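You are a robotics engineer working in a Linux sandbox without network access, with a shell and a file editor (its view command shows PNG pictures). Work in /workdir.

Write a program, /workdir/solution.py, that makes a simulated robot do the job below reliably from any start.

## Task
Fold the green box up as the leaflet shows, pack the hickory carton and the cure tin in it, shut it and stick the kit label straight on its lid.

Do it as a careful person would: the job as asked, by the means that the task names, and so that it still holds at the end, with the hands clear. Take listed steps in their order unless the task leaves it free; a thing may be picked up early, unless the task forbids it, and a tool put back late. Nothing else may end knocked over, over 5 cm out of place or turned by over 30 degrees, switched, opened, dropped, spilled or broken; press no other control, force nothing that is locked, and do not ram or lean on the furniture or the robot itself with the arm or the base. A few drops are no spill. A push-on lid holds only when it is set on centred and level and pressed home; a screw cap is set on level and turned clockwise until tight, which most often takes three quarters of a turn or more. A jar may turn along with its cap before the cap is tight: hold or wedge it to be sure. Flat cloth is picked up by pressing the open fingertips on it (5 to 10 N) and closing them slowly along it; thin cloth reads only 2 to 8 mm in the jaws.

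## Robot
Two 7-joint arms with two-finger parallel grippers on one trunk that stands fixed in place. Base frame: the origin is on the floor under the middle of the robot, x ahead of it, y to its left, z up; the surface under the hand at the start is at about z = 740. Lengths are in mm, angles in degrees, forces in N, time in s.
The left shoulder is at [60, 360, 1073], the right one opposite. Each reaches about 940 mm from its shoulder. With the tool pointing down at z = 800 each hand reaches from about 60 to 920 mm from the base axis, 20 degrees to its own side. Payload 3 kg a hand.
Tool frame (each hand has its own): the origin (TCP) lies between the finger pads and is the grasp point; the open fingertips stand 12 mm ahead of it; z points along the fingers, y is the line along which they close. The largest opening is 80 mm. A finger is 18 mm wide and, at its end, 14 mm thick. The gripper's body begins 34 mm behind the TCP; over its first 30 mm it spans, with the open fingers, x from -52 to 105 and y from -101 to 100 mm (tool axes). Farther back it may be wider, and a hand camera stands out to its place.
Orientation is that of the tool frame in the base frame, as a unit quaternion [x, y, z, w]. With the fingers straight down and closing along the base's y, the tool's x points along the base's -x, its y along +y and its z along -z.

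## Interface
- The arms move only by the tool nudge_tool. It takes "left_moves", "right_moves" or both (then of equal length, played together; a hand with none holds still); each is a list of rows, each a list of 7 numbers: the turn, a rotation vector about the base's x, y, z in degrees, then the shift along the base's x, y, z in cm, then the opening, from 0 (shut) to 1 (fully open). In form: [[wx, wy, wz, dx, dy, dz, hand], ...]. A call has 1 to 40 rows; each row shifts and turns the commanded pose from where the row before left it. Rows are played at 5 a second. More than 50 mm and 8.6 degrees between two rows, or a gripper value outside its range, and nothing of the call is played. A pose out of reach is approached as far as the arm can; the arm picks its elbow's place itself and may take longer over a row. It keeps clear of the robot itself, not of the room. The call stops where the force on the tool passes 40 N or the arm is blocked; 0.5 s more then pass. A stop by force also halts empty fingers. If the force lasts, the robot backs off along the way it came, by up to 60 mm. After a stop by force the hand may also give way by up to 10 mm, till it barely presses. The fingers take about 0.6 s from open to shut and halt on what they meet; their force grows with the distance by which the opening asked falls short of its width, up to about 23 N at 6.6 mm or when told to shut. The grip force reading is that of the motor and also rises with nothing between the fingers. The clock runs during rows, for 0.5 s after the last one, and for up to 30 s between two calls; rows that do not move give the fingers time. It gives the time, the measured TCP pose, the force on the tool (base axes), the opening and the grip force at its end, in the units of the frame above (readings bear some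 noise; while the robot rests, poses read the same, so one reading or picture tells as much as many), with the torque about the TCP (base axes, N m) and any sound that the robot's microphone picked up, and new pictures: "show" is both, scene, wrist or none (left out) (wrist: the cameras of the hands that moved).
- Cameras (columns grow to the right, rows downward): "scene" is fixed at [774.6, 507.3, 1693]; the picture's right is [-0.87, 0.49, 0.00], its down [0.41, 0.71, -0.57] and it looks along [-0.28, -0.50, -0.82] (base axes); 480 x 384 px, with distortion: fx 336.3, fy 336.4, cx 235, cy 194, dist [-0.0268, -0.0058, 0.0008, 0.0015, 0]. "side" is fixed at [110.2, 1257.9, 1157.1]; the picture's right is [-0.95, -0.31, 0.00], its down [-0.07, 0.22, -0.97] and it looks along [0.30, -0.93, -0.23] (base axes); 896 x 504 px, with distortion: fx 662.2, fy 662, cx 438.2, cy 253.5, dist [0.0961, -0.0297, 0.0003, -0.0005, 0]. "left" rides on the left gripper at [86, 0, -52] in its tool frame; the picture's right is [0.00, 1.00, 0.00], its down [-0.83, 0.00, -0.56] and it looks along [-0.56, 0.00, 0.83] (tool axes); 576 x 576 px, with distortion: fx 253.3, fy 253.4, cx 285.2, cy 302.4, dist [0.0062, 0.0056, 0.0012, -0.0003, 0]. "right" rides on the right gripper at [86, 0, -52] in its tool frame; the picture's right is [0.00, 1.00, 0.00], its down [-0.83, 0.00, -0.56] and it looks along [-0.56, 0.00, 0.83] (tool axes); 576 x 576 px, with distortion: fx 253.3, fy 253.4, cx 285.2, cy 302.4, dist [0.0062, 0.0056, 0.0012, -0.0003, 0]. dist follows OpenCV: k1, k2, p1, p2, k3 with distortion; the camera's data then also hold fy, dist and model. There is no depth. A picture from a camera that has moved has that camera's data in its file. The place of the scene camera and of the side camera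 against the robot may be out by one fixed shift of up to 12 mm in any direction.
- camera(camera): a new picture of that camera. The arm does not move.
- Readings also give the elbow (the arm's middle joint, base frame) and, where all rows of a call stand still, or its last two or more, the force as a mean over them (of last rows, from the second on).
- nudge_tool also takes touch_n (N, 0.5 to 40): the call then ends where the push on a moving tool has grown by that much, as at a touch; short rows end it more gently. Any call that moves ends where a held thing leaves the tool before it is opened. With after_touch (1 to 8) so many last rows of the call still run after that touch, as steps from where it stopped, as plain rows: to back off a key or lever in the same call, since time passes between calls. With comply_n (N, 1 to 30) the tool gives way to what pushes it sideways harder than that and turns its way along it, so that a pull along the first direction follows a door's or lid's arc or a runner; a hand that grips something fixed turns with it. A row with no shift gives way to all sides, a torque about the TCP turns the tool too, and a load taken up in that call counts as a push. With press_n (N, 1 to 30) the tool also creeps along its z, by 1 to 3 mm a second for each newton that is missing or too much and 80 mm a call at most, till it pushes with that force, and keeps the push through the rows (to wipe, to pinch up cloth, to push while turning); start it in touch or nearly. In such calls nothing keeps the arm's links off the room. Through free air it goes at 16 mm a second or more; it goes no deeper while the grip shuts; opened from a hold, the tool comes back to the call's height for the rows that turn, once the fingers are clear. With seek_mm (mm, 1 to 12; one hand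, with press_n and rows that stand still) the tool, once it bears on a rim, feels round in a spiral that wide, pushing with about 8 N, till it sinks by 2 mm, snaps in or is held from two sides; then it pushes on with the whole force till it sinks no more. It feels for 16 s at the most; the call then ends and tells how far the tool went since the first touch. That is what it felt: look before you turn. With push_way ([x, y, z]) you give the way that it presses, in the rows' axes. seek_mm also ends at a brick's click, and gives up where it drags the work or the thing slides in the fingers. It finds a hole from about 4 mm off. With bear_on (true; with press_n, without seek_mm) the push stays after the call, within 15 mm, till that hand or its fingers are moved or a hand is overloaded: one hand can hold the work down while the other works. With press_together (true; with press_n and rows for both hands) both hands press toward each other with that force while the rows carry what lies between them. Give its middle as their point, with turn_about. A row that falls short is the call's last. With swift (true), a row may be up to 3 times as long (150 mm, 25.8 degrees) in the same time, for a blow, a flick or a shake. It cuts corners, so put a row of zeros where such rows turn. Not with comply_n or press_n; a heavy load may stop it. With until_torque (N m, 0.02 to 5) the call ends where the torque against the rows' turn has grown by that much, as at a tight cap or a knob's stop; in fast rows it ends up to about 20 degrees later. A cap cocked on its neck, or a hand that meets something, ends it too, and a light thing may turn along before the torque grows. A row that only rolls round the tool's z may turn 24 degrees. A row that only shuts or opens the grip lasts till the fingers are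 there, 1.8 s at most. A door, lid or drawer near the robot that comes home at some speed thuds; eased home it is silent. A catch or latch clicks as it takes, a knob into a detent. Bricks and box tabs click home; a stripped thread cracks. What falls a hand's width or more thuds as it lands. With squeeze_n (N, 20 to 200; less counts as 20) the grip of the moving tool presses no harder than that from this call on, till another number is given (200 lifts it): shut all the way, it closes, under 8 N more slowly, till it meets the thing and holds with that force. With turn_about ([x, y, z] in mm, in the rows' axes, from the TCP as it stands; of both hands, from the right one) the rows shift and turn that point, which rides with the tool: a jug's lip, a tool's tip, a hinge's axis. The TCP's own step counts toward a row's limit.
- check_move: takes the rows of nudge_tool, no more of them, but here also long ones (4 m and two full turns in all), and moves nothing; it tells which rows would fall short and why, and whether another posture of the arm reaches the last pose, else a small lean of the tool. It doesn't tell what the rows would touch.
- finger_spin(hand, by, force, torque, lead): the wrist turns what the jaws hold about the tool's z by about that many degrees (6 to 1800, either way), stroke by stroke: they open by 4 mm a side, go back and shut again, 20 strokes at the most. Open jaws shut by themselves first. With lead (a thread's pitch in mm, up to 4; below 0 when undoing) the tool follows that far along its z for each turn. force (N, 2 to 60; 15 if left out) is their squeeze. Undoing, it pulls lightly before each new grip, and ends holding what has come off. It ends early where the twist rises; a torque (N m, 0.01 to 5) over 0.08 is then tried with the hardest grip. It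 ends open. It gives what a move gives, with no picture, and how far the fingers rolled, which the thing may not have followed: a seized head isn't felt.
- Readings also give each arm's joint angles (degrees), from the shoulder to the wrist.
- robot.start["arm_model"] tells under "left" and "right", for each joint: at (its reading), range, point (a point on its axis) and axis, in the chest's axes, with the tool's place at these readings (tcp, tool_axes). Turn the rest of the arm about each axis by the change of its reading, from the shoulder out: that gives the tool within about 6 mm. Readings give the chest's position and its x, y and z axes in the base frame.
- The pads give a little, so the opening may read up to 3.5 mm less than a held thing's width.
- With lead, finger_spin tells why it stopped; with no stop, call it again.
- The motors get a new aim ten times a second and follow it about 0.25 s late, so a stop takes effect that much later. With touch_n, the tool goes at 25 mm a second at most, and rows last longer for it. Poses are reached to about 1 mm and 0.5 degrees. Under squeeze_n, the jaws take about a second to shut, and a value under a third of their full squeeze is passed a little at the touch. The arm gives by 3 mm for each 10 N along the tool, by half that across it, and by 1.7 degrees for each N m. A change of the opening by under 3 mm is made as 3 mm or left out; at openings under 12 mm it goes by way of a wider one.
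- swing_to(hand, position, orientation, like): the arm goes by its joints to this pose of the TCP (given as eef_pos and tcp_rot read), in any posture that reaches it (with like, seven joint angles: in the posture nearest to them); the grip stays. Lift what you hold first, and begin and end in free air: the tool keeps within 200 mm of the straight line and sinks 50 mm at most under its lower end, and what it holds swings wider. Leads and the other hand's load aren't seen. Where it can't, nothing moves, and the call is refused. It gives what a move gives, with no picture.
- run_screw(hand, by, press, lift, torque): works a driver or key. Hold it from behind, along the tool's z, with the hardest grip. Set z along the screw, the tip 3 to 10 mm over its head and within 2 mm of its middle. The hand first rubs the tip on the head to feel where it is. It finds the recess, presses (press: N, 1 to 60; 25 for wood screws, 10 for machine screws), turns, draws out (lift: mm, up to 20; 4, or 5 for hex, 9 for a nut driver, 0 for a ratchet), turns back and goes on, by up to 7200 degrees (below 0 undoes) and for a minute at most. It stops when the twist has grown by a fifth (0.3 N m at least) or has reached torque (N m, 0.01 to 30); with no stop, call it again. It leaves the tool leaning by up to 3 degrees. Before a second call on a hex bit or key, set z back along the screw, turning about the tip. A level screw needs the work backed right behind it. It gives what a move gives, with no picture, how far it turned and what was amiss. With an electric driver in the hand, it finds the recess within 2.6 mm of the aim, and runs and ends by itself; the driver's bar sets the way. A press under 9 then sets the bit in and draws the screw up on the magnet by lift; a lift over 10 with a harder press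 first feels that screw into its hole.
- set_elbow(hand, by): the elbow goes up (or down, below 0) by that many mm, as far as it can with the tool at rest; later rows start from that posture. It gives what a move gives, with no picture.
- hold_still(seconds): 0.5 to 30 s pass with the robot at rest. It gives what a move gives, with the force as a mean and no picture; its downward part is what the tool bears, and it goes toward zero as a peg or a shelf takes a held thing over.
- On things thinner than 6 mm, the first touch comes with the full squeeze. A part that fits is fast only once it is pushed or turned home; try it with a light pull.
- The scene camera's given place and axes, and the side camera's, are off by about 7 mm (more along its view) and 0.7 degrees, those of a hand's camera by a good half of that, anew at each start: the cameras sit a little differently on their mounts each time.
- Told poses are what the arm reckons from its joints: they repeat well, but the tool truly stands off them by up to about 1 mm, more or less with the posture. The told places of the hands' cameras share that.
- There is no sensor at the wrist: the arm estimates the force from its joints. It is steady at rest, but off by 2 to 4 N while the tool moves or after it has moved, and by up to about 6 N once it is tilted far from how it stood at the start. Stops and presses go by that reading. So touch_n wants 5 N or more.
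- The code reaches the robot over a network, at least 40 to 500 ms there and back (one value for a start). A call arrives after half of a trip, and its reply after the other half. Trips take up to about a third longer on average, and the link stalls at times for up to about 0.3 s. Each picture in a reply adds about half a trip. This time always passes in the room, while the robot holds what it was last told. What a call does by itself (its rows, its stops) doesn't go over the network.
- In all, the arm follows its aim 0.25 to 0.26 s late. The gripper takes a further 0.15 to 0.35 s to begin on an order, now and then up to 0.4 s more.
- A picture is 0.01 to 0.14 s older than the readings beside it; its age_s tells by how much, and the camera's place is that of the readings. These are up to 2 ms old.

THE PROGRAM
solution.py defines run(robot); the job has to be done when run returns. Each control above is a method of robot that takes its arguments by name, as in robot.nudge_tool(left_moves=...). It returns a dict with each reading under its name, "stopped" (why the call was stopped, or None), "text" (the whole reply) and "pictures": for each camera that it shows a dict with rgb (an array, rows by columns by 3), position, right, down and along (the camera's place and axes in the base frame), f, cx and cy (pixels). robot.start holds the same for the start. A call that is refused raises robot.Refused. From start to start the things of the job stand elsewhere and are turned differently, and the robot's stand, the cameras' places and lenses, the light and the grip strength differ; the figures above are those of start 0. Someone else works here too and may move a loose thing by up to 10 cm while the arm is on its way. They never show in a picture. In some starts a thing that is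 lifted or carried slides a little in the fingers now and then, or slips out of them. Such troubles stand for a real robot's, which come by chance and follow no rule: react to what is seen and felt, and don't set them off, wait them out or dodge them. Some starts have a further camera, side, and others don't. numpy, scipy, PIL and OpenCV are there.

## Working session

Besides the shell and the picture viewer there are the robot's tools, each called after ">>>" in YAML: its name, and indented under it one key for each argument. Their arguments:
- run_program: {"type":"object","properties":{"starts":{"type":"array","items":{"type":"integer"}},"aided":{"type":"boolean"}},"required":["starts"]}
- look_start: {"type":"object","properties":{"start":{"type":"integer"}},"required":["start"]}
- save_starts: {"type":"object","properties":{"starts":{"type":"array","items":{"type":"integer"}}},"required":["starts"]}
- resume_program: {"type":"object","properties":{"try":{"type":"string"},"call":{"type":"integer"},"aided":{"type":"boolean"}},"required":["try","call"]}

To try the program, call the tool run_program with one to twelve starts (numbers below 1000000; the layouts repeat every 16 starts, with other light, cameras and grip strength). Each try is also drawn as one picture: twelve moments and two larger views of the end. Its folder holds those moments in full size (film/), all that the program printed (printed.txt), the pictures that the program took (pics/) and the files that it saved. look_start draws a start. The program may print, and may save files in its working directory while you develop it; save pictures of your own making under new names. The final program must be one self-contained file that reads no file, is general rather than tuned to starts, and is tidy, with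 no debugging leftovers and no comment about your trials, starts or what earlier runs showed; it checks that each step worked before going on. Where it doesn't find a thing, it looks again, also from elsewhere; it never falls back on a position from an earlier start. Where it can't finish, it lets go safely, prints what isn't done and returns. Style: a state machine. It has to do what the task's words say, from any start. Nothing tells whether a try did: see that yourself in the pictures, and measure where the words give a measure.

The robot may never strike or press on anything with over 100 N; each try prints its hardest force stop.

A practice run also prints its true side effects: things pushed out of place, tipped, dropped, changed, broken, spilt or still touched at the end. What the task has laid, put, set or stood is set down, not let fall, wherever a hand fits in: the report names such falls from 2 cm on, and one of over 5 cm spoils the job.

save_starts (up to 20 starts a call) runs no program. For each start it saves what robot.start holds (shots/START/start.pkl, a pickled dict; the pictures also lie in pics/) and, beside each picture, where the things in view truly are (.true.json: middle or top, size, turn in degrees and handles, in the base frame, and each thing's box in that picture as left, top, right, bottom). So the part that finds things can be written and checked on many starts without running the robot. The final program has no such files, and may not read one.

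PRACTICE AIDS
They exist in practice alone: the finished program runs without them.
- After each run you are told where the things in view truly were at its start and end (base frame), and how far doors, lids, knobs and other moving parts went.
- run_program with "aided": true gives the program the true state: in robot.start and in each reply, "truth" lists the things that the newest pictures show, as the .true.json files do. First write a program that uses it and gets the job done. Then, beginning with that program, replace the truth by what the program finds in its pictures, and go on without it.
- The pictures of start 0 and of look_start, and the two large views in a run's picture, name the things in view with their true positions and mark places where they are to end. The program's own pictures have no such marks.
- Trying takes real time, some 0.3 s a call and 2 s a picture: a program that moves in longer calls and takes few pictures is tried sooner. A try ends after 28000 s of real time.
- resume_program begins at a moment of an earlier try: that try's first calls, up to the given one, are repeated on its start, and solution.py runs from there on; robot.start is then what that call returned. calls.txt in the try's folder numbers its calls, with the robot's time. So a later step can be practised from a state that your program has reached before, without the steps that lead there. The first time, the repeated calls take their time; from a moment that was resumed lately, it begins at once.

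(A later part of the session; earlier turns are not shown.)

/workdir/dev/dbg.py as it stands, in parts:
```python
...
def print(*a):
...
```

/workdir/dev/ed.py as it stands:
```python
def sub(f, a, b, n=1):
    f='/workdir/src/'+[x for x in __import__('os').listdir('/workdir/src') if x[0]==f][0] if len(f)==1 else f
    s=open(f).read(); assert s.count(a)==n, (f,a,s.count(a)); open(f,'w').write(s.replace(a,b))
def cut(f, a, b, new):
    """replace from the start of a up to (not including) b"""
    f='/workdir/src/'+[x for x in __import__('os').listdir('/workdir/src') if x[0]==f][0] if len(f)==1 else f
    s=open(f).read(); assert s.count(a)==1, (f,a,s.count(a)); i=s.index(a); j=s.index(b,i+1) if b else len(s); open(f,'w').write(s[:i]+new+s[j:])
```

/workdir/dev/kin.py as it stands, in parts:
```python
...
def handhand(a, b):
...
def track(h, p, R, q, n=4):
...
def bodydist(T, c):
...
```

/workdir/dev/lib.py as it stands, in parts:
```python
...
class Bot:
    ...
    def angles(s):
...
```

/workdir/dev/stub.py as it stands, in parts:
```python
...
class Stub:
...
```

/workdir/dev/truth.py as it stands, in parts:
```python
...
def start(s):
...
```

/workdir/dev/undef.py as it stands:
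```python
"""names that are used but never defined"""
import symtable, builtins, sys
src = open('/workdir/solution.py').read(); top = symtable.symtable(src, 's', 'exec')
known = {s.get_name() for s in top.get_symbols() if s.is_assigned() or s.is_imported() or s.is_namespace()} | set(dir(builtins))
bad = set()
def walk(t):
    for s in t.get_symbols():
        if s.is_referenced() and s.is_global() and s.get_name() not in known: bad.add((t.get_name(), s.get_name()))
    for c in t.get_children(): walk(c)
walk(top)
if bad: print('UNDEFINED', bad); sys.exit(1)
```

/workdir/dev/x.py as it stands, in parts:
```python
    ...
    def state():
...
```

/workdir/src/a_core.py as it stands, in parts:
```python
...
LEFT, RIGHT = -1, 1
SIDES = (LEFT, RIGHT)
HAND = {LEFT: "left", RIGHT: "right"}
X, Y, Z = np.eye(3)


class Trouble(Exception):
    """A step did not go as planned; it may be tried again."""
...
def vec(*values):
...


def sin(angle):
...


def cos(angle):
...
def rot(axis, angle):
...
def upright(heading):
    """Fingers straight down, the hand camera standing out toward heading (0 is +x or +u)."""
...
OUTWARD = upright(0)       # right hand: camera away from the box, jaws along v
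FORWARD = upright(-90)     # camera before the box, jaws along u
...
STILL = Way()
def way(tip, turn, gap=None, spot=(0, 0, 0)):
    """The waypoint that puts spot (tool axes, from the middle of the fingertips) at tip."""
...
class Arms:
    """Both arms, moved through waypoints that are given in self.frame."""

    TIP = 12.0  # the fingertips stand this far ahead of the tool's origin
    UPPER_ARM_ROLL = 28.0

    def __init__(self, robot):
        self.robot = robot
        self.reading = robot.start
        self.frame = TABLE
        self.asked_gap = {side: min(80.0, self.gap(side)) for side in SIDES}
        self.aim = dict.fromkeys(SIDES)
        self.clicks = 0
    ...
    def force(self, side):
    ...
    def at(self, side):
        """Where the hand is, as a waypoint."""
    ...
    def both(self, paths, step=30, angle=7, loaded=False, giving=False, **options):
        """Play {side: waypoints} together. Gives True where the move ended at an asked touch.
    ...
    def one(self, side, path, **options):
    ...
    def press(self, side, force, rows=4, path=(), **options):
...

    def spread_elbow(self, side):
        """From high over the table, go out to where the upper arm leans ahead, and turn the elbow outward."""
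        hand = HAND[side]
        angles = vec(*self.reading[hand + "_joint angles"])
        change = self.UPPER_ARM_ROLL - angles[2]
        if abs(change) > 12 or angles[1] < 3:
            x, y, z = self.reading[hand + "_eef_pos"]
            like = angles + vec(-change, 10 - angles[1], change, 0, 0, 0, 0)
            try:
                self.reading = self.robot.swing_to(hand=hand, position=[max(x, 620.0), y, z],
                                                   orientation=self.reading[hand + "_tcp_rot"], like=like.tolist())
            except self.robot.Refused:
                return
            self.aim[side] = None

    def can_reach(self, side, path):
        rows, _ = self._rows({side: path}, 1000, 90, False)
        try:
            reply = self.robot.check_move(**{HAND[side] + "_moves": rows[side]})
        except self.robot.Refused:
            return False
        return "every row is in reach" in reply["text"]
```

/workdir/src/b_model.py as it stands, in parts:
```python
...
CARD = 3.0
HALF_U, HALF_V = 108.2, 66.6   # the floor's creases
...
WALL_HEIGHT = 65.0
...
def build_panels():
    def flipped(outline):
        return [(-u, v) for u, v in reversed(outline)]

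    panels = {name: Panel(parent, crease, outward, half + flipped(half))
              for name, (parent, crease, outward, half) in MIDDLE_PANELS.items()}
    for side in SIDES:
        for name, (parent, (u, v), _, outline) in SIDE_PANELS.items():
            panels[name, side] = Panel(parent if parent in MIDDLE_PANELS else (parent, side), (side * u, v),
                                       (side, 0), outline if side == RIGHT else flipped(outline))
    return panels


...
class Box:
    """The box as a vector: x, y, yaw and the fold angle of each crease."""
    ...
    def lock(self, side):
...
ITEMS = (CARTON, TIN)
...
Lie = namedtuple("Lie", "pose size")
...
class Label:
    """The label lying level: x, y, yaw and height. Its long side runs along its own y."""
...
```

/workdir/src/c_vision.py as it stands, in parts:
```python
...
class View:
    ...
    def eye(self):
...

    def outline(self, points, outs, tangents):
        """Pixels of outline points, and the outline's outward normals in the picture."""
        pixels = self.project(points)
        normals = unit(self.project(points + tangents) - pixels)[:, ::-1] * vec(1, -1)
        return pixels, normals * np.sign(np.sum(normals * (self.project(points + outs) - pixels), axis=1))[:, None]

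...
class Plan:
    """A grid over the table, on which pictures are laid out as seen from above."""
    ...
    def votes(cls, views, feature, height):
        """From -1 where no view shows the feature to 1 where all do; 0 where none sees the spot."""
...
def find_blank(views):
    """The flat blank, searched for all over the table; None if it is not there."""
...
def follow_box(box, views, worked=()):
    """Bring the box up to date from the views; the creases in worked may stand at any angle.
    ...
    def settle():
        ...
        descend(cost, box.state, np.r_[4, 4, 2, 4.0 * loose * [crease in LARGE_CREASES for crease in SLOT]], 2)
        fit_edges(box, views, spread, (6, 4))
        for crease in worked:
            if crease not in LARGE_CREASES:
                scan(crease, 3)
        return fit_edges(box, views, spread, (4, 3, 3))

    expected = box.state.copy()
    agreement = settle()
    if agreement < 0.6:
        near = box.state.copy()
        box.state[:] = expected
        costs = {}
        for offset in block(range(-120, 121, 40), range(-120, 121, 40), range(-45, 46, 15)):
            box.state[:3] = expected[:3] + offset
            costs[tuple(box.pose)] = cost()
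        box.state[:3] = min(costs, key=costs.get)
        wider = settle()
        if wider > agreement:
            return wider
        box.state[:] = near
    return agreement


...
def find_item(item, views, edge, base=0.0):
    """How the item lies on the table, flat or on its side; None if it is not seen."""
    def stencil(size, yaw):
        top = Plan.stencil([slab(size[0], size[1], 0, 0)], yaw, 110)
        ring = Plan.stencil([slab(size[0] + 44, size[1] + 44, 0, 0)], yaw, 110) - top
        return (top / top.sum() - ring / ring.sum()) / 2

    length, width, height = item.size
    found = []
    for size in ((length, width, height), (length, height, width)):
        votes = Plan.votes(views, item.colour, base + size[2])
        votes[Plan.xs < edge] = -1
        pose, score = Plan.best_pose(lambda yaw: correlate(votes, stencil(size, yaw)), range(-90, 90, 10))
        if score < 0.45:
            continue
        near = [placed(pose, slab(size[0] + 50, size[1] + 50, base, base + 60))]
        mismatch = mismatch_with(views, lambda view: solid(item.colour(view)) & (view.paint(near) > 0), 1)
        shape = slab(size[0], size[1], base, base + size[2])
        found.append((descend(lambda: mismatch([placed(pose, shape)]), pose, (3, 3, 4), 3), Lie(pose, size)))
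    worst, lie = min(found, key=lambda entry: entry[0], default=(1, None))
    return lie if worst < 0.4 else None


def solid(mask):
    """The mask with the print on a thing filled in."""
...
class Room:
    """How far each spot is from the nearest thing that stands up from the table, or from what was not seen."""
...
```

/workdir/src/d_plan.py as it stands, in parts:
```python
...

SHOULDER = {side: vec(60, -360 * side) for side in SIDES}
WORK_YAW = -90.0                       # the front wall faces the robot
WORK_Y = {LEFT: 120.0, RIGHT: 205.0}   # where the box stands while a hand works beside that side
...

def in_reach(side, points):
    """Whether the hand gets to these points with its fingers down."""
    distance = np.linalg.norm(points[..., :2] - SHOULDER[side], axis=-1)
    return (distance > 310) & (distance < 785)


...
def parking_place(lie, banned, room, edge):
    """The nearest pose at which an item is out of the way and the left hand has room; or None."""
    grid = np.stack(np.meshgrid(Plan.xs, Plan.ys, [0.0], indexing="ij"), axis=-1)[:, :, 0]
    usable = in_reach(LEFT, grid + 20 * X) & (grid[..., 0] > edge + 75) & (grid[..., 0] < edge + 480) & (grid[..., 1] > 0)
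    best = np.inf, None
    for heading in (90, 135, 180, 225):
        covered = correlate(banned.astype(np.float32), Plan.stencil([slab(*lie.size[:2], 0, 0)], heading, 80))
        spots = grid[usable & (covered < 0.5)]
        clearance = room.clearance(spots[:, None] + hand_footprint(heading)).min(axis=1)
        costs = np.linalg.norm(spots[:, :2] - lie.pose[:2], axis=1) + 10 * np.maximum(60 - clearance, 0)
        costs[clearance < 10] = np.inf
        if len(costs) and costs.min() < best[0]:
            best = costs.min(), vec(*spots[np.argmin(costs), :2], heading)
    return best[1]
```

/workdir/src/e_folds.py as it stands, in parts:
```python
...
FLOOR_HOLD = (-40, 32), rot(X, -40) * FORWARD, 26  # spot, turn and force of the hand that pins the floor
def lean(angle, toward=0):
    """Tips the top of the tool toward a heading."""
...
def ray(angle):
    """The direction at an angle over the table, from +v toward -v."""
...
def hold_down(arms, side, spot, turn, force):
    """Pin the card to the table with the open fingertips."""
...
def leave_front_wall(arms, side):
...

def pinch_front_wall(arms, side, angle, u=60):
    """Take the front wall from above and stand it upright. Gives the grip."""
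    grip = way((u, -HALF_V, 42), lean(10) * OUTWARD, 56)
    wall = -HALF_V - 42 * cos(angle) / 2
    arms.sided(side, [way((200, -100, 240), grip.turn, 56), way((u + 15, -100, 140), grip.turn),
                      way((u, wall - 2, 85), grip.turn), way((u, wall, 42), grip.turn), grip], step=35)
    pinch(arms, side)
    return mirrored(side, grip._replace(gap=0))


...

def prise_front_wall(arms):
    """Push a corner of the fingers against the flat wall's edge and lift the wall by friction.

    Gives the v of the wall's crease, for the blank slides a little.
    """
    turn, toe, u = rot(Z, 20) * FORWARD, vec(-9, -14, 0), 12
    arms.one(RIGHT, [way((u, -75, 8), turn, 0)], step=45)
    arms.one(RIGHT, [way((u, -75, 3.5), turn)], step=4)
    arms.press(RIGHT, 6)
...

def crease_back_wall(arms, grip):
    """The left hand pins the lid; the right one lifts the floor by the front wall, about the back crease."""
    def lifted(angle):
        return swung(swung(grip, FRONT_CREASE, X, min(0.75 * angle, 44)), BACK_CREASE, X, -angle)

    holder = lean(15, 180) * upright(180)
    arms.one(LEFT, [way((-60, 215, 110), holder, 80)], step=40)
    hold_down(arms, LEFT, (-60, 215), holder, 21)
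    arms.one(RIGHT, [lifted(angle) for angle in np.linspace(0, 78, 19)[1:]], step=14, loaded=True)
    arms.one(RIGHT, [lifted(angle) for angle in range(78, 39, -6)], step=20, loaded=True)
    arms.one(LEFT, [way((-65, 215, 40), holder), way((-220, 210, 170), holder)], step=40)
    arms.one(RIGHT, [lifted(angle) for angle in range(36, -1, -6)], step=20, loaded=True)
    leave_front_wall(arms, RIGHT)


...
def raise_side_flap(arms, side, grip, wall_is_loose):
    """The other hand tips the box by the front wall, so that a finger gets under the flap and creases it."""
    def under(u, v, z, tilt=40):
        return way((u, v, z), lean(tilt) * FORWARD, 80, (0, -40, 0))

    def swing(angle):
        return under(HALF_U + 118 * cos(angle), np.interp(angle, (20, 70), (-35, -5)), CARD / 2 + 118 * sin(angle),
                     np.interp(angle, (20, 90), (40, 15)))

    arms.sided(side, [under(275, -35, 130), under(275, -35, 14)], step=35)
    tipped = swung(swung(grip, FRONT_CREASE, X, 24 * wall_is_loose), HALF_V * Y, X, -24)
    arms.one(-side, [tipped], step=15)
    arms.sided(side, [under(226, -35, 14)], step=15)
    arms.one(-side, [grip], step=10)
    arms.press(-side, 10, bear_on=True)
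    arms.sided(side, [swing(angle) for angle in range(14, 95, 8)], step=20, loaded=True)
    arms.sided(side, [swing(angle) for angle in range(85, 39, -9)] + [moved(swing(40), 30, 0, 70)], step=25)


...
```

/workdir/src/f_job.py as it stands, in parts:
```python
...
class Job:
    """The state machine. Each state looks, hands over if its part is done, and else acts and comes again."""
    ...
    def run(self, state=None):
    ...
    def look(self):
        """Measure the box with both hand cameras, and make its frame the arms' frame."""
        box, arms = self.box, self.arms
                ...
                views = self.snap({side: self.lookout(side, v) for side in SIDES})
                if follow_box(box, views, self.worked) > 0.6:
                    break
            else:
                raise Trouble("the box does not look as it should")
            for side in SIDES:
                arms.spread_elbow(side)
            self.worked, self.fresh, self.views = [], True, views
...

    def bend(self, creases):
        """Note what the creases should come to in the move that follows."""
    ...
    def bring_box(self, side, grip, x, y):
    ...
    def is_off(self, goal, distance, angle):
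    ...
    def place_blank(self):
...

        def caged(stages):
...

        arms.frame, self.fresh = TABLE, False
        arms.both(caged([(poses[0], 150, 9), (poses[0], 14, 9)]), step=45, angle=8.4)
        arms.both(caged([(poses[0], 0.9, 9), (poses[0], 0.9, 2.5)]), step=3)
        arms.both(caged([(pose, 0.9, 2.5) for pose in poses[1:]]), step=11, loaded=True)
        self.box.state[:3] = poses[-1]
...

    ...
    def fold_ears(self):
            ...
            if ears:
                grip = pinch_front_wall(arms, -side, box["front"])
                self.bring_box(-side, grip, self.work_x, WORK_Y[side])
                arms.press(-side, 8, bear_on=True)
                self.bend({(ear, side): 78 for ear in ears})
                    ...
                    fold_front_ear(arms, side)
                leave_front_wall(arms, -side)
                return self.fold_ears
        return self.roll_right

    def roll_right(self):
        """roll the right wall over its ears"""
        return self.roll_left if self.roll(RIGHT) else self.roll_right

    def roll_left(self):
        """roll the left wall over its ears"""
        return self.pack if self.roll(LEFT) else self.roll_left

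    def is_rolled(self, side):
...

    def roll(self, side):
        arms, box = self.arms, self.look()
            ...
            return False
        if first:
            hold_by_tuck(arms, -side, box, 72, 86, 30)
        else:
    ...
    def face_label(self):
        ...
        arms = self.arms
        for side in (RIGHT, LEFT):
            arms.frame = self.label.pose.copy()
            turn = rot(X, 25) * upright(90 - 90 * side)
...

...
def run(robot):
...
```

```bash
cd /workdir; python3 - <<'E'
exec(open('/workdir/dev/ed.py').read())
# posture
cut('a','    def spread_elbow','    def can_reach','''    def unwind(self, side, slack=20):
        """In free air: where the upper arm has rolled away from its usual posture, roll it back."""
        hand = HAND[side]
        angles, (x, y, z) = self.reading[hand + "_joint angles"], self.reading[hand + "_eef_pos"]
        if abs(angles[2] - self.UPPER_ARM_ROLL) > slack:
            bearing = side * np.degrees(np.arctan2(y - SHOULDER[side][1], x - SHOULDER[side][0]))
            like = [bearing - self.UPPER_ARM_ROLL, 10, self.UPPER_ARM_ROLL, angles[3], 0, 50, angles[6]]
            try:
                self.reading = self.robot.swing_to(hand=hand, position=[x, y, z], like=list(map(float, like)),
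                                                   orientation=self.reading[hand + "_tcp_rot"])
            except self.robot.Refused:
                return
            self.aim[side] = None

''')
sub('a','UPPER_ARM_ROLL = 28.0','UPPER_ARM_ROLL = 8.0')
sub('d','SHOULDER = {side: vec(60, -360 * side) for side in SIDES}\n','')
sub('a','X, Y, Z = np.eye(3)\n','SHOULDER = {side: np.array([60.0, -360.0 * side]) for side in SIDES}\nX, Y, Z = np.eye(3)\n')
sub('f','arms.spread_elbow(side)','arms.unwind(side)')
sub('f','''        arms.both(caged([(poses[0], 150, 9), (poses[0], 14, 9)]), step=45, angle=8.4)
''','''        arms.both(caged([(poses[0], 150, 9)]), step=45, angle=8.4)
        for side in SIDES:
            arms.unwind(side, 30)
        arms.both(caged([(poses[0], 14, 9)]), step=45)
''')
sub('f','(poses[0], 0.9, 2.5)','(poses[0], 0.9, 3)')
sub('f','(pose, 0.9, 2.5)','(pose, 0.9, 3)')
# finding the blank again
sub('f','''                if follow_box(box, views, self.worked) > 0.6:
                    break
''','''                if follow_box(box, views, self.worked) > 0.5:
                    break
                if box["back"] < 30 and (blank := find_blank(views)):
                    box.state[:3] = blank.pose
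''')
sub('c','''    if agreement < 0.6:
        near = box.state.copy()
        box.state[:] = expected''','''    if agreement < 0.55:
        box.state[:] = expected''')
sub('c','''        wider = settle()
        if wider > agreement:
            return wider
        box.state[:] = near
    return agreement''','''        agreement = settle()
    if agreement < 0.5:
        box.state[:] = expected
    return agreement''')
# order of the side walls
sub('f','''        for side in SIDES:
            ears = [ear''','''        for side in (RIGHT, LEFT):
            ears = [ear''')
sub('f','''                grip = pinch_front_wall(arms, -side, box["front"])
                self.bring_box(-side, grip, self.work_x, WORK_Y[side])
                arms.press(-side, 8''','''                grip = pinch_front_wall(arms, -side, box["front"], 68, 17)
                self.bring_box(-side, grip, self.work_x, WORK_Y[side])
                arms.press(-side, 8''')
sub('f','''        return self.roll_right

    def roll_right''','''        return self.raise_sides

    def raise_sides(self):
        """fold up the side walls"""
        arms, box = self.arms, self.look()
        for side in SIDES:
            if box["outer", side] < 30:
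                grip = pinch_front_wall(arms, -side, box["front"], 45)
                self.bring_box(-side, grip, self.work_x, WORK_Y[side])
                self.bend({("outer", side): 42})
                raise_side_flap(arms, side, grip, not box.firm)
                leave_front_wall(arms, -side)
                return self.raise_sides
        return self.roll_right

    def roll_right''')
sub('f','return self.roll_left if self.roll(RIGHT) else self.roll_right','return self.roll(RIGHT, self.roll_right, self.roll_left)')
sub('f','return self.pack if self.roll(LEFT) else self.roll_left','return self.roll(LEFT, self.roll_left, self.pack)')
cut('f','    def roll(self, side):','        if first:\n            hold_by_tuck','''    def roll(self, side, again, onward):
        arms, box = self.arms, self.look()
        if self.is_rolled(side):
            box.lock(side)
            return onward
        if box["outer", side] < 24:
            return self.raise_sides
        first, grip = not box.firm, None
        if not first or self.is_off(vec(self.work_x, WORK_Y[side], WORK_YAW), 30, 12):
            grip = pinch_front_wall(arms, -side, box["front"], 45)
            self.bring_box(-side, grip, self.work_x, WORK_Y[side])
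        if first and grip:
            leave_front_wall(arms, -side)
            return again
''')
sub('f','''            pinch_front_wall(arms, -side, box["front"])
            arms.press(-side, 10, bear_on=True)
        curled''','''            arms.press(-side, 10, bear_on=True)
        curled''')
sub('f','''(arms, -side)
        return False

    def pack''','''(arms, -side)
        return again

    def pack''')
sub('e','def pinch_front_wall(arms, side, angle, u=60):','def pinch_front_wall(arms, side, angle, u=60, tilt=10):')
sub('e','lean(10) * OUTWARD, 56)\n','lean(tilt) * OUTWARD, 56)\n')
# prise without letting go
cut('e','def prise_front_wall','def crease_back_wall','''def prise_front_wall(arms, angle):
    """Push a corner of the fingers against the edge of the low wall and lift the wall by friction.

    Gives the v of the wall's crease, for the blank slides a little.
    """
    turn, toe, u, crease = rot(Z, 20) * FORWARD, vec(-9, -14, 0), 12, -HALF_V

    def on_edge(wall, radius, tilt=0):
        spot = vec(u, crease, table - under) + radius * ray(180 - wall)
        return way(vec(*spot[:2], max(spot[2], table)), rot(X, tilt) * turn, spot=toe)

    arms.one(RIGHT, [way((u, -45, 70), turn, 0), way((u, -45, 8), turn)], step=45)
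    arms.one(RIGHT, [way((u, -45, 3.5), turn)], step=4)
    arms.press(RIGHT, 6)
    table, under = arms.at(RIGHT).tip[2] - CARD - 0.4, 5 * (angle > 0)
    arms.one(RIGHT, [way((u, -45, 12 + 90 * sin(angle)), turn), way((u, -140, 12 + 90 * sin(angle)), turn, spot=toe)])
    hold_down(arms, LEFT, *FLOOR_HOLD)
    for _ in range(3):
        radius = WALL_HEIGHT - 5
        arms.one(RIGHT, [on_edge(angle, radius + 14), STILL], step=5)
        idle = arms.force(RIGHT)[1]
        for _ in range(6):
            arms.one(RIGHT, [on_edge(angle, radius), STILL], step=4, loaded=True)
            push = idle - arms.force(RIGHT)[1]
            if push > 7:
                break
            radius -= max(1.5, 0.7 * (8 - push))
        shift = (arms.at(RIGHT).tip + turn.apply(toe))[1] + WALL_HEIGHT * cos(angle) - crease
        crease, radius = crease + shift, radius + shift
        arms.one(RIGHT, [on_edge(wall, radius) for wall in (1, 2, 3, 4, 5.5, 7, *range(9, 46, 3)) if wall > angle],
                 step=4, loaded=True)
        if idle - arms.force(RIGHT)[1] > 3.5:
            arms.one(RIGHT, [on_edge(wall, np.interp(wall, (50, 80), (radius, 54)), (wall - 45) / 3)
                             for wall in range(48, 81, 4)], step=5, loaded=True)
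            return crease
        arms.one(RIGHT, [way((u, crease - 80, z), turn, spot=toe) for z in (45, 12)], step=15)
    raise Trouble("the front wall does not come up")


def fold_front_wall(arms, angle):
    """The left hand pins the floor; the right one bends the front wall far past upright."""
    def behind(wall, radius):
        turn = rot(X, np.interp(wall, (40, 130), (0, 28))) * FORWARD
        spot = vec(55, crease, CARD / 2) + radius * ray(180 - wall) + CARD / 2 * ray(270 - wall)
        return way(spot, turn, 0, (-9, 0, 0))

    holder = FLOOR_HOLD[1]
    arms.both({LEFT: [way((-130, 60, 240), FORWARD, 80), way((-70, 100, 130), holder)],
               RIGHT: [way((150, -60, 240), FORWARD, 0), way((30, -90, 110), rot(Z, 20) * FORWARD)]}, step=45)
    if angle < 44:
        crease = prise_front_wall(arms, angle * (angle > 5))
        arms.one(RIGHT, [behind(76, 55)], step=10, loaded=True)
    else:
        crease = -HALF_V
        hold_down(arms, LEFT, *FLOOR_HOLD)
        arms.one(RIGHT, [behind(55, 105), behind(25, 65)] + [behind(wall, 55) for wall in range(35, 77, 7)], step=15)
    arms.one(RIGHT, [behind(wall, 55) for wall in range(83, 133, 7)], step=10, loaded=True)
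    for wall in (145, 151, 156, 160, 163, 166, 169, 172, 175):
        arms.one(RIGHT, [behind(wall, 55), STILL], step=10, loaded=True)
        if np.linalg.norm(arms.force(RIGHT)) > 19:
            break
    arms.one(RIGHT, [behind(wall, 55) for wall in range(130, 55, -12)] + [behind(60, 120)], step=15)
    arms.one(LEFT, [way((-60, 50, 130), holder)], step=40)


''')
# items: not on the floor beyond the table's edge
sub('c','''    def outline(self, points''','''    def over_table(self, edge):
        """The pixels that do not look past the table's near edge."""
        spots = (np.dstack(np.meshgrid(*map(np.arange, self.size[::-1]))) - self.centre) / self.focal
        rays = np.dstack([spots, np.ones(self.size)]) @ self.told_axes.T
        return (rays[..., 2] < 0) & ((edge + 8 - self.eye[0]) * rays[..., 2] > -self.eye[2] * rays[..., 0])

    def outline(self, points''')
sub('c','''    length, width, height = item.size
    found = []''','''    length, width, height = item.size
    coloured, found = {view: item.colour(view) & view.over_table(edge) for view in views}, []''')
sub('c','''Plan.votes(views, item.colour, base + size[2])
        votes[Plan.xs < edge] = -1
''','''Plan.votes(views, coloured.get, base + size[2])
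''')
sub('c','solid(item.colour(view))','solid(coloured[view])')
sub('d','(distance > 310) & (distance < 785)','(distance > nearest) & (distance < 785)')
sub('d','def in_reach(side, points):','def in_reach(side, points, nearest=310):')
sub('d','in_reach(LEFT, grid + 20 * X) & (grid','in_reach(LEFT, grid, 370) & in_reach(LEFT, grid + 20 * X) & (grid')
E
cat > dev/dry.py <<'E'
"""dry run from a saved survey: ideal robot with min-norm joint tracking; vision replaced by what the job expects"""
import sys, os, pickle, numpy as np, glob, zlib, base64, linecache, re
sys.path.insert(0, '/workdir/dev'); from stub import Stub; import kin
os.chdir('/workdir/tmp'); G = {}
SRC = ''.join(open('/workdir/src/'+f).read() for f in sorted(os.listdir('/workdir/src'))); LINES = SRC.split('\n')
exec(compile(SRC, 'sol', 'exec'), G); globals().update(G)
np.set_printoptions(precision=0, suppress=True, linewidth=250, formatter={'float': lambda x: '%.0f' % x})
k = int(sys.argv[1]); f = [f for f in sorted(glob.glob('/workdir/runs/*/state00[1-9].bin')) if int(re.search(r'start(\d+)', f)[1]) % 16 == k][-1]
d = pickle.loads(zlib.decompress(base64.b64decode(open(f).read()))); r = Stub(k); job = Job(r); N = {i.name: i for i in ITEMS}
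job.box = Box(d['box']); job.label = Label(d['label'][:3], d['label'][3]); job.room = Room.__new__(Room); job.room.distance = d['room'].astype(float)
job.lies = {N[n]: Lie(*l) for n, l in d['lies'].items()}; job.edge = d['edge']
def snap(self, paths):
    self.arms.both({s: p+[STILL]*2 for s, p in paths.items()}, step=45, angle=8.4); return []
Job.snap = snap
G['follow_box'] = G['fit_edges'] = lambda *a, **k: 1
G['find_item'] = lambda item, views, *a, **k: job.lies[item]
if os.path.exists('/workdir/dev/dry_x.py'): exec(open('/workdir/dev/dry_x.py').read())
Arms.force = lambda self, side: vec(0, 0, 0) if 'idle =' in LINES[sys._getframe(1).f_lineno-1] else vec(0, -8, 0)
def stack():
    f = sys._getframe(2); names = []
    while f: names.append(f.f_code.co_name); f = f.f_back
    return [n for n in names if n not in ('both', 'one', 'sided', 'press', 'snap', 'nudge_tool', 'play', 'drive', 'g', '<module>', 'run')]
def hook(s, l, rr, kw):
    names = stack(); s.r['text'] = 'click' if 'seat_side_wall' in names and 'press_n' in kw else ''
    if 'pick' in names or 'place_blank' in names: s.r['stopped'] = None
    if 'pick' in names and s.r['left_finger_gap'] < 70: s.r['left_finger_gap'] += 4.5
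    for h, m in (('left', l), ('right', rr)):
        if m and 'pinch' in names: s.r[h+'_finger_gap'] = 3
        s.r[h+'_joint angles'] = list(Q[h][0])
NEAR = {}; Q = {h: kin.track(h, np.array(r.start[h+'_eef_pos']), Rotation.from_quat(r.start[h+'_tcp_rot']), np.array(r.start[h+'_joint angles'])) for h in HAND.values()}
def rowhook(old, l, rr):
    n = stack(); name = n[0]+('<'+n[1] if n[0] in ('hold_down', 'pinch', 'unpinch', 'look', 'pinch_front_wall', 'hold_by_tuck', 'carry_box', 'press_on_lid') else '')
    P = {h: [np.array(old[h+'_eef_pos']), Rotation.from_quat(old[h+'_tcp_rot']), old[h+'_finger_gap']] for h in ('left', 'right')}
    e = NEAR.setdefault(name, dict(hands=999, arm=999, joint=99, j='', j3=0, err=0))
    for i in range(len(l or rr)):
        for h, m in (('left', l), ('right', rr)):
            if not m: continue
            P[h] = [P[h][0]+10*np.array(m[i][3:6]), Rotation.from_rotvec(m[i][:3], degrees=True)*P[h][1], 80*m[i][6]]
            if any(m[i][:6]):
                Q[h] = q, err, mar, _ = kin.track(h, P[h][0], P[h][1], Q[h][0], 6); e['err'] = max(e['err'], err)
                if mar.min() < e['joint']: e['joint'] = mar.min(); e['j'] = '%s j%d' % (h[0], mar.argmin()+1)
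                if abs(q[2]) > abs(e['j3']): e['j3'] = q[2]; e['q'] = h[0]+str(q)
        T = [(p+R.apply([0, 0, 12]), R, g) for p, R, g in P.values()]
        e['arm'] = min(e['arm'], kin.bodydist(T[0], Q['right'][3]), kin.bodydist(T[1], Q['left'][3]))
        if 'hands' in sys.argv and np.linalg.norm(T[0][0]-T[1][0]) < 260 and i % 2 == 0: e['hands'] = min(e['hands'], kin.handhand(*T)[0])
def swing_to(hand, position, orientation, like):
    q = np.array(like)
    for _ in range(6): q[0] += q[2]-like[2]; q[2] = like[2]; Q[hand] = kin.track(hand, np.array(position), Rotation.from_quat(orientation), q, 30); q = Q[hand][0].copy()
    r.r = dict(r.r); r.r[hand+'_joint angles'] = list(q); r.swings += 1; return r.r
def check_move(**kw):
    (key, rows), = kw.items(); h = key[:-6]; p, R, q = np.array(r.r[h+'_eef_pos']), Rotation.from_quat(r.r[h+'_tcp_rot']), Q[h][0]
    for w in rows:
        for _ in range(10): p = p+np.array(w[3:6]); R = Rotation.from_rotvec(np.array(w[:3])/10, degrees=True)*R; q, err, mar, _ = kin.track(h, p, R, q, 10)
        if err > 3: return {'text': ''}
    return {'text': 'every row is in reach'}
r.rowhook = rowhook; r.hook = hook; r.swing_to = swing_to; r.check_move = check_move; r.swings = 0
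for n, f in list(vars(Job).items()):
    if callable(f) and (f.__doc__ or 'A')[0].islower() and not n.startswith('_'):
        def g(self, f=f, n=n):
            if 'v' in sys.argv: print(n, r.n, '%.0f' % r.r['time_s'], self.box.pose, [l.pose for l in self.lies.values()] if n == 'clear_table' else '')
            return f(self)
        g.__name__ = n; g.__doc__ = f.__doc__; setattr(Job, n, g)
job.run(job.clear_table); print('layout', k, 'calls', r.n, 'rows', r.rows, 'swings', r.swings, 'time %.0f' % r.r['time_s'])
for n, e in NEAR.items():
    if e['hands'] < 15 or e['arm'] < 105 or e['joint'] < 5 or abs(e['j3']) > 60 or e['err'] > 3: print('  %-30s hands %3.0f arm %3.0f margin %.0f %s err %.0f %s' % (n, e['hands'], e['arm'], e['joint'], e['j'], e['err'], e['q'] if abs(e['j3']) > 60 else ''))
E
time python3 dev/dry.py 2 hands v
```

```text
clear_table 0 0 [398 124 -127] [array([593, 422, -60]), array([334, 430, 83])]
clear_table 11 17 [398 124 -127] [array([593, 422, -60]), array([392, 524, 180])]
clear_table 22 34 [398 124 -127] [array([668, 444, 90]), array([392, 524, 180])]
place_blank 22 34 [398 124 -127] 
place_blank 28 49 [401 120 -90] 
raise_front 29 53 [401 120 -90] 
raise_front 54 94 [401 120 -90] 
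raise_back 55 99 [401 120 -90] 
raise_back 77 148 [411 120 -90] 
fold_ears 78 152 [411 120 -90] 
fold_ears 91 185 [471 205 -90] 
fold_ears 105 222 [471 120 -90] 
raise_sides 106 226 [471 120 -90] 
raise_sides 116 249 [471 120 -90] 
raise_sides 130 279 [471 205 -90] 
roll_right 131 283 [471 205 -90] 
roll_right 149 320 [471 205 -90] 
roll_left 150 324 [471 205 -90] 
roll_left 168 358 [471 120 -90] 
pack 169 362 [471 120 -90] 
pack 180 385 [471 120 -90] 
pack 192 408 [471 120 -90] 
fold_wings 193 412 [471 120 -90] 
fold_wings 205 437 [471 120 -90] 
fold_wings 212 450 [471 205 -90] 
fold_wings 225 477 [471 205 -90] 
fold_tuck 226 479 [471 205 -90] 
fold_tuck 240 508 [471 50 -90] 
shut 241 511 [471 50 -90] 
shut 258 546 [471 50 -90] 
stick_label 259 549 [471 50 -90] 
finish 286 607 [471 50 -90] 
layout 2 calls 287 rows 2342 swings 12 time 612
  pick                           hands 999 arm 269 margin 0 l j4 err 3 
  clear_table                    hands 999 arm 278 margin 4 l j4 err 1 
  fold_front_wall                hands   9 arm 115 margin 0 r j7 err 27 
  unpinch<leave_front_wall       hands 123 arm 163 margin 5 l j4 err 1 
  fold_back_wall                 hands 999 arm 196 margin 3 l j4 err 1 
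  look<raise_back                hands 999 arm 298 margin 21 r j4 err 0 r[-28 -9 65 153 38 29 -87]
  pinch_front_wall<fold_ears     hands 999 arm 342 margin 0 l j4 err 47 
  fold_back_ear                  hands  32 arm 102 margin 22 l j4 err 1 
  fold_front_ear                 hands  12 arm  88 margin 3 l j4 err 1 
  raise_side_flap                hands   7 arm  69 margin 11 l j4 err 1 
  curl_side_flap                 hands  35 arm  83 margin 16 l j4 err 1 
  seat_side_wall                 hands   2 arm  54 margin 18 l j4 err 1 
  leave_side_wall                hands   8 arm  70 margin 14 l j4 err 1 
  pinch_front_wall<fold_tuck     hands 999 arm 320 margin 5 l j4 err 1 
  look<fold_tuck                 hands 999 arm 320 margin 5 l j4 err 0 
  shut_lid                       hands  27 arm  75 margin 23 l j4 err 1 
  face_label                     hands   3 arm  74 margin 32 l j4 err 0 
  peel_label                     hands  31 arm  72 margin 57 l j4 err 0 
  lay_label                      hands   1 arm  57 margin 0 l j6 err 166 l[-99 -17 98 122 -161 -33 79]
  press_on_lid<lay_label         hands  27 arm  76 margin 45 r j4 err 1 
  look<finish                    hands 999 arm 242 margin 0 l j5 err 664 l[-164 1 164 86 -164 -33 119]
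real	0m7.009s
user	0m7.030s
sys	0m0.090s
```

```bash
cd /workdir && wc -l src/*.py dev/*.py && cat mk.sh && cat src/a_core.py
```

```text
   220 src/a_core.py
   211 src/b_model.py
   408 src/c_vision.py
   134 src/d_plan.py
   405 src/e_folds.py
   447 src/f_job.py
   101 dev/dbg.py
    65 dev/dry.py
    18 dev/e1.py
    25 dev/e10.py
    15 dev/e11.py
    18 dev/e12.py
    16 dev/e13.py
    15 dev/e14.py
    16 dev/e15.py
     8 dev/e16.py
    13 dev/e17.py
    15 dev/e18.py
    17 dev/e2.py
    24 dev/e3.py
    22 dev/e4.py
     6 dev/e5.py
    17 dev/e6.py
    16 dev/e7.py
    19 dev/e8.py
    15 dev/e9.py
     7 dev/ed.py
     4 dev/k2.py
   111 dev/kin.py
   118 dev/lib.py
    31 dev/lk.py
    19 dev/mont.py
    24 dev/off.py
    20 dev/rect.py
    98 dev/s1.py
    88 dev/s2.py
    95 dev/s3.py
    11 dev/s4.py
    29 dev/stub.py
    14 dev/truth.py
    11 dev/undef.py
    14 dev/x.py
     6 dev/x1.py
    10 dev/x2.py
     8 dev/x3.py
    15 dev/x_check.py
    13 dev/x_lay.py
     6 dev/x_shut.py
     9 dev/x_survey.py
  3047 total
#!/bin/bash
# mk.sh [CHEAT=1] [STOP_AT=name] [FIRST=name] [MAX_TROUBLE=n] [BLOB=path] [X=extra.py]
cd /workdir; CHEAT=0; STOP_AT=; FIRST=; MAX_TROUBLE=99; BLOB=/dev/null; X=/dev/null
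for a in "$@"; do eval "$a"; done
{ cat src/*.py; echo; echo "CHEAT=$CHEAT; STOP_AT='$STOP_AT'; FIRST='$FIRST'; MAX_TROUBLE=$MAX_TROUBLE; BLOB='$(cat $BLOB)'"; cat $X dev/dbg.py; } > solution.py
python3 -m py_compile solution.py && python3 dev/undef.py && echo built
"""Fold a roll-end mailer box, pack it, shut it and label it with two arms.

Lengths are in mm and angles in degrees. Heights count from the table top. The box frame has its
origin in the middle of the floor, u to the right, v toward the lid and z up.
"""
from collections import Counter, namedtuple
from itertools import product

import cv2
import numpy as np
from scipy import ndimage
from scipy.spatial.transform import Rotation

TABLE_Z = 740.0
LEFT, RIGHT = -1, 1
SIDES = (LEFT, RIGHT)
HAND = {LEFT: "left", RIGHT: "right"}
SHOULDER = {side: np.array([60.0, -360.0 * side]) for side in SIDES}
X, Y, Z = np.eye(3)


class Trouble(Exception):
    """A step did not go as planned; it may be tried again."""


# ---------------------------------------------------------------- geometry

def vec(*values):
    return np.array(values, float)


def sin(angle):
    return np.sin(np.radians(angle))


def cos(angle):
    return np.cos(np.radians(angle))


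def wrap(angle, period=360):
    return (angle + period / 2) % period - period / 2


def unit(v):
    return v / np.maximum(np.linalg.norm(v, axis=-1, keepdims=True), 1e-9)


def rot(axis, angle):
    return Rotation.from_rotvec(axis * angle, degrees=True)


def placed(pose, points):
    """Points of the frame pose = (x, y, yaw) in table coordinates."""
    return rot(Z, pose[2]).apply(points) + vec(pose[0], pose[1], 0)


def local(pose, points):
    """Table points in the frame pose = (x, y, yaw)."""
    return rot(Z, -pose[2]).apply(points - vec(pose[0], pose[1], 0))


def upright(heading):
    """Fingers straight down, the hand camera standing out toward heading (0 is +x or +u)."""
    return rot(Z, heading) * rot(X, 180)


TABLE = vec(0, 0, 0)
OUTWARD = upright(0)       # right hand: camera away from the box, jaws along v
FORWARD = upright(-90)     # camera before the box, jaws along u

# A waypoint: the middle of the fingertips, the tool's turn and the jaw gap. None keeps the last.
Way = namedtuple("Way", "tip turn gap", defaults=(None, None, None))
STILL = Way()


def way(tip, turn, gap=None, spot=(0, 0, 0)):
    """The waypoint that puts spot (tool axes, from the middle of the fingertips) at tip."""
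    return Way(vec(*tip) - turn.apply(spot), turn, gap)


def jaws(gap):
    return Way(gap=gap)


def moved(w, *shift):
    return w._replace(tip=w.tip + vec(*shift))


def drawn_back(w, distance):
    return w._replace(tip=w.tip - w.turn.apply(Z) * distance)


def swung(w, pivot, axis, angle):
    turn = rot(axis, angle)
    return Way(pivot + turn.apply(w.tip - pivot), turn * w.turn, w.gap)


def mirrored(side, w):
    """Waypoints are written for the right side of the box; this gives them for either side."""
    if side == RIGHT or w.tip is None:
        return w
    turn = np.diag([-1, 1, 1]) @ w.turn.as_matrix() @ np.diag([1, -1, 1])
    return Way(w.tip * vec(-1, 1, 1), Rotation.from_matrix(turn), w.gap)


# ---------------------------------------------------------------- arms

class Arms:
    """Both arms, moved through waypoints that are given in self.frame."""

    TIP = 12.0  # the fingertips stand this far ahead of the tool's origin
    UPPER_ARM_ROLL = 8.0

    def __init__(self, robot):
        self.robot = robot
        self.reading = robot.start
        self.frame = TABLE
        self.asked_gap = {side: min(80.0, self.gap(side)) for side in SIDES}
        self.aim = dict.fromkeys(SIDES)
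        self.clicks = 0

    def gap(self, side):
        return self.reading[HAND[side] + "_finger_gap"]

    def force(self, side):
        return rot(Z, -self.frame[2]).apply(self.reading[HAND[side] + "_force"])

    def on_table(self, side):
        turn = Rotation.from_quat(self.reading[HAND[side] + "_tcp_rot"])
        tip = vec(*self.reading[HAND[side] + "_eef_pos"]) + turn.apply(Z) * self.TIP - Z * TABLE_Z
        return Way(tip, turn, self.gap(side))

    def at(self, side):
        """Where the hand is, as a waypoint."""
        tip, turn, _ = self.on_table(side)
        return Way(local(self.frame, tip), rot(Z, -self.frame[2]) * turn)

    def _rows(self, paths, step, angle, loaded):
        """Rows for each hand, and the waypoint in table coordinates at which each ends."""
        now = {}
        for side in paths:
            start = self.aim[side] if loaded and self.aim[side] else self.on_table(side)
            now[side] = start._replace(gap=self.asked_gap[side])
        rows = {side: [] for side in paths}
        for index in range(max(map(len, paths.values()))):
            legs, count = {}, 1
            for side, path in paths.items():
                w, old = path[min(index, len(path) - 1)], now[side]
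                new = now[side] = Way(
                    old.tip if w.tip is None else placed(self.frame, w.tip),
                    old.turn if w.turn is None else rot(Z, self.frame[2]) * w.turn,
                    old.gap if w.gap is None else float(np.clip(w.gap, 0, 80)))
                shift = new.tip - old.tip - (new.turn.apply(Z) - old.turn.apply(Z)) * self.TIP
                twist = (new.turn * old.turn.inv()).as_rotvec(degrees=True)
                legs[side] = np.r_[twist, shift / 10]
                count = max(count, int(np.ceil(max(np.linalg.norm(shift) / step,
                                                   np.linalg.norm(twist) / angle))))
            for side, leg in legs.items():
                rows[side] += [[*map(float, leg / count), now[side].gap / 80]] * count
        return rows, now

    def both(self, paths, step=30, angle=7, loaded=False, giving=False, **options):
        """Play {side: waypoints} together. Gives True where the move ended at an asked touch.

        A loaded hand goes on from its last aim, not from where the load has pushed it. What is
        giving may collapse in the jaws, which ends the move early but is no trouble.
        """
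        rows, ends = self._rows(paths, step, angle, loaded)
        total = len(next(iter(rows.values())))
        self.aim.update(dict.fromkeys(paths))
        for first in range(0, total, 40):
            part = {HAND[side] + "_moves": r[first:first + 40] for side, r in rows.items()}
            extra = {k: v for k, v in options.items() if k != "show" or first + 40 >= total}
            try:
                self.reading = self.robot.nudge_tool(**part, **extra)
            except self.robot.Refused as refusal:
                raise Trouble(f"move refused: {refusal}") from refusal
            for side in paths:
                self.asked_gap[side] = 80 * part[HAND[side] + "_moves"][-1][6]
            self.clicks += self.reading["text"].count("click")
            stopped = self.reading["stopped"]
            if stopped and ("as much as was asked" in stopped or giving and "left the tool" in stopped):
                return True
            if stopped or "out of reach" in self.reading["text"]:
                raise Trouble(stopped or "out of reach")
        if "press_n" not in options:
            self.aim.update(ends)
        return False

    def one(self, side, path, **options):
        return self.both({side: path}, **options)

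    def sided(self, side, path, **options):
        """Play a path that is written for the right hand with either hand, mirrored."""
        return self.one(side, [mirrored(side, w) for w in path], **options)

    def press(self, side, force, rows=4, path=(), **options):
        self.one(side, [*path] + [STILL] * rows, press_n=force, push_way=[0, 0, -1], **options)

    def unwind(self, side, slack=20):
        """In free air: where the upper arm has rolled away from its usual posture, roll it back."""
        hand = HAND[side]
        angles, (x, y, z) = self.reading[hand + "_joint angles"], self.reading[hand + "_eef_pos"]
        if abs(angles[2] - self.UPPER_ARM_ROLL) > slack:
            bearing = side * np.degrees(np.arctan2(y - SHOULDER[side][1], x - SHOULDER[side][0]))
            like = [bearing - self.UPPER_ARM_ROLL, 10, self.UPPER_ARM_ROLL, angles[3], 0, 50, angles[6]]
            try:
                self.reading = self.robot.swing_to(hand=hand, position=[x, y, z], like=list(map(float, like)),
                                                   orientation=self.reading[hand + "_tcp_rot"])
            except self.robot.Refused:
                return
            self.aim[side] = None

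    def can_reach(self, side, path):
        rows, _ = self._rows({side: path}, 1000, 90, False)
        try:
            reply = self.robot.check_move(**{HAND[side] + "_moves": rows[side]})
        except self.robot.Refused:
            return False
        return "every row is in reach" in reply["text"]
```

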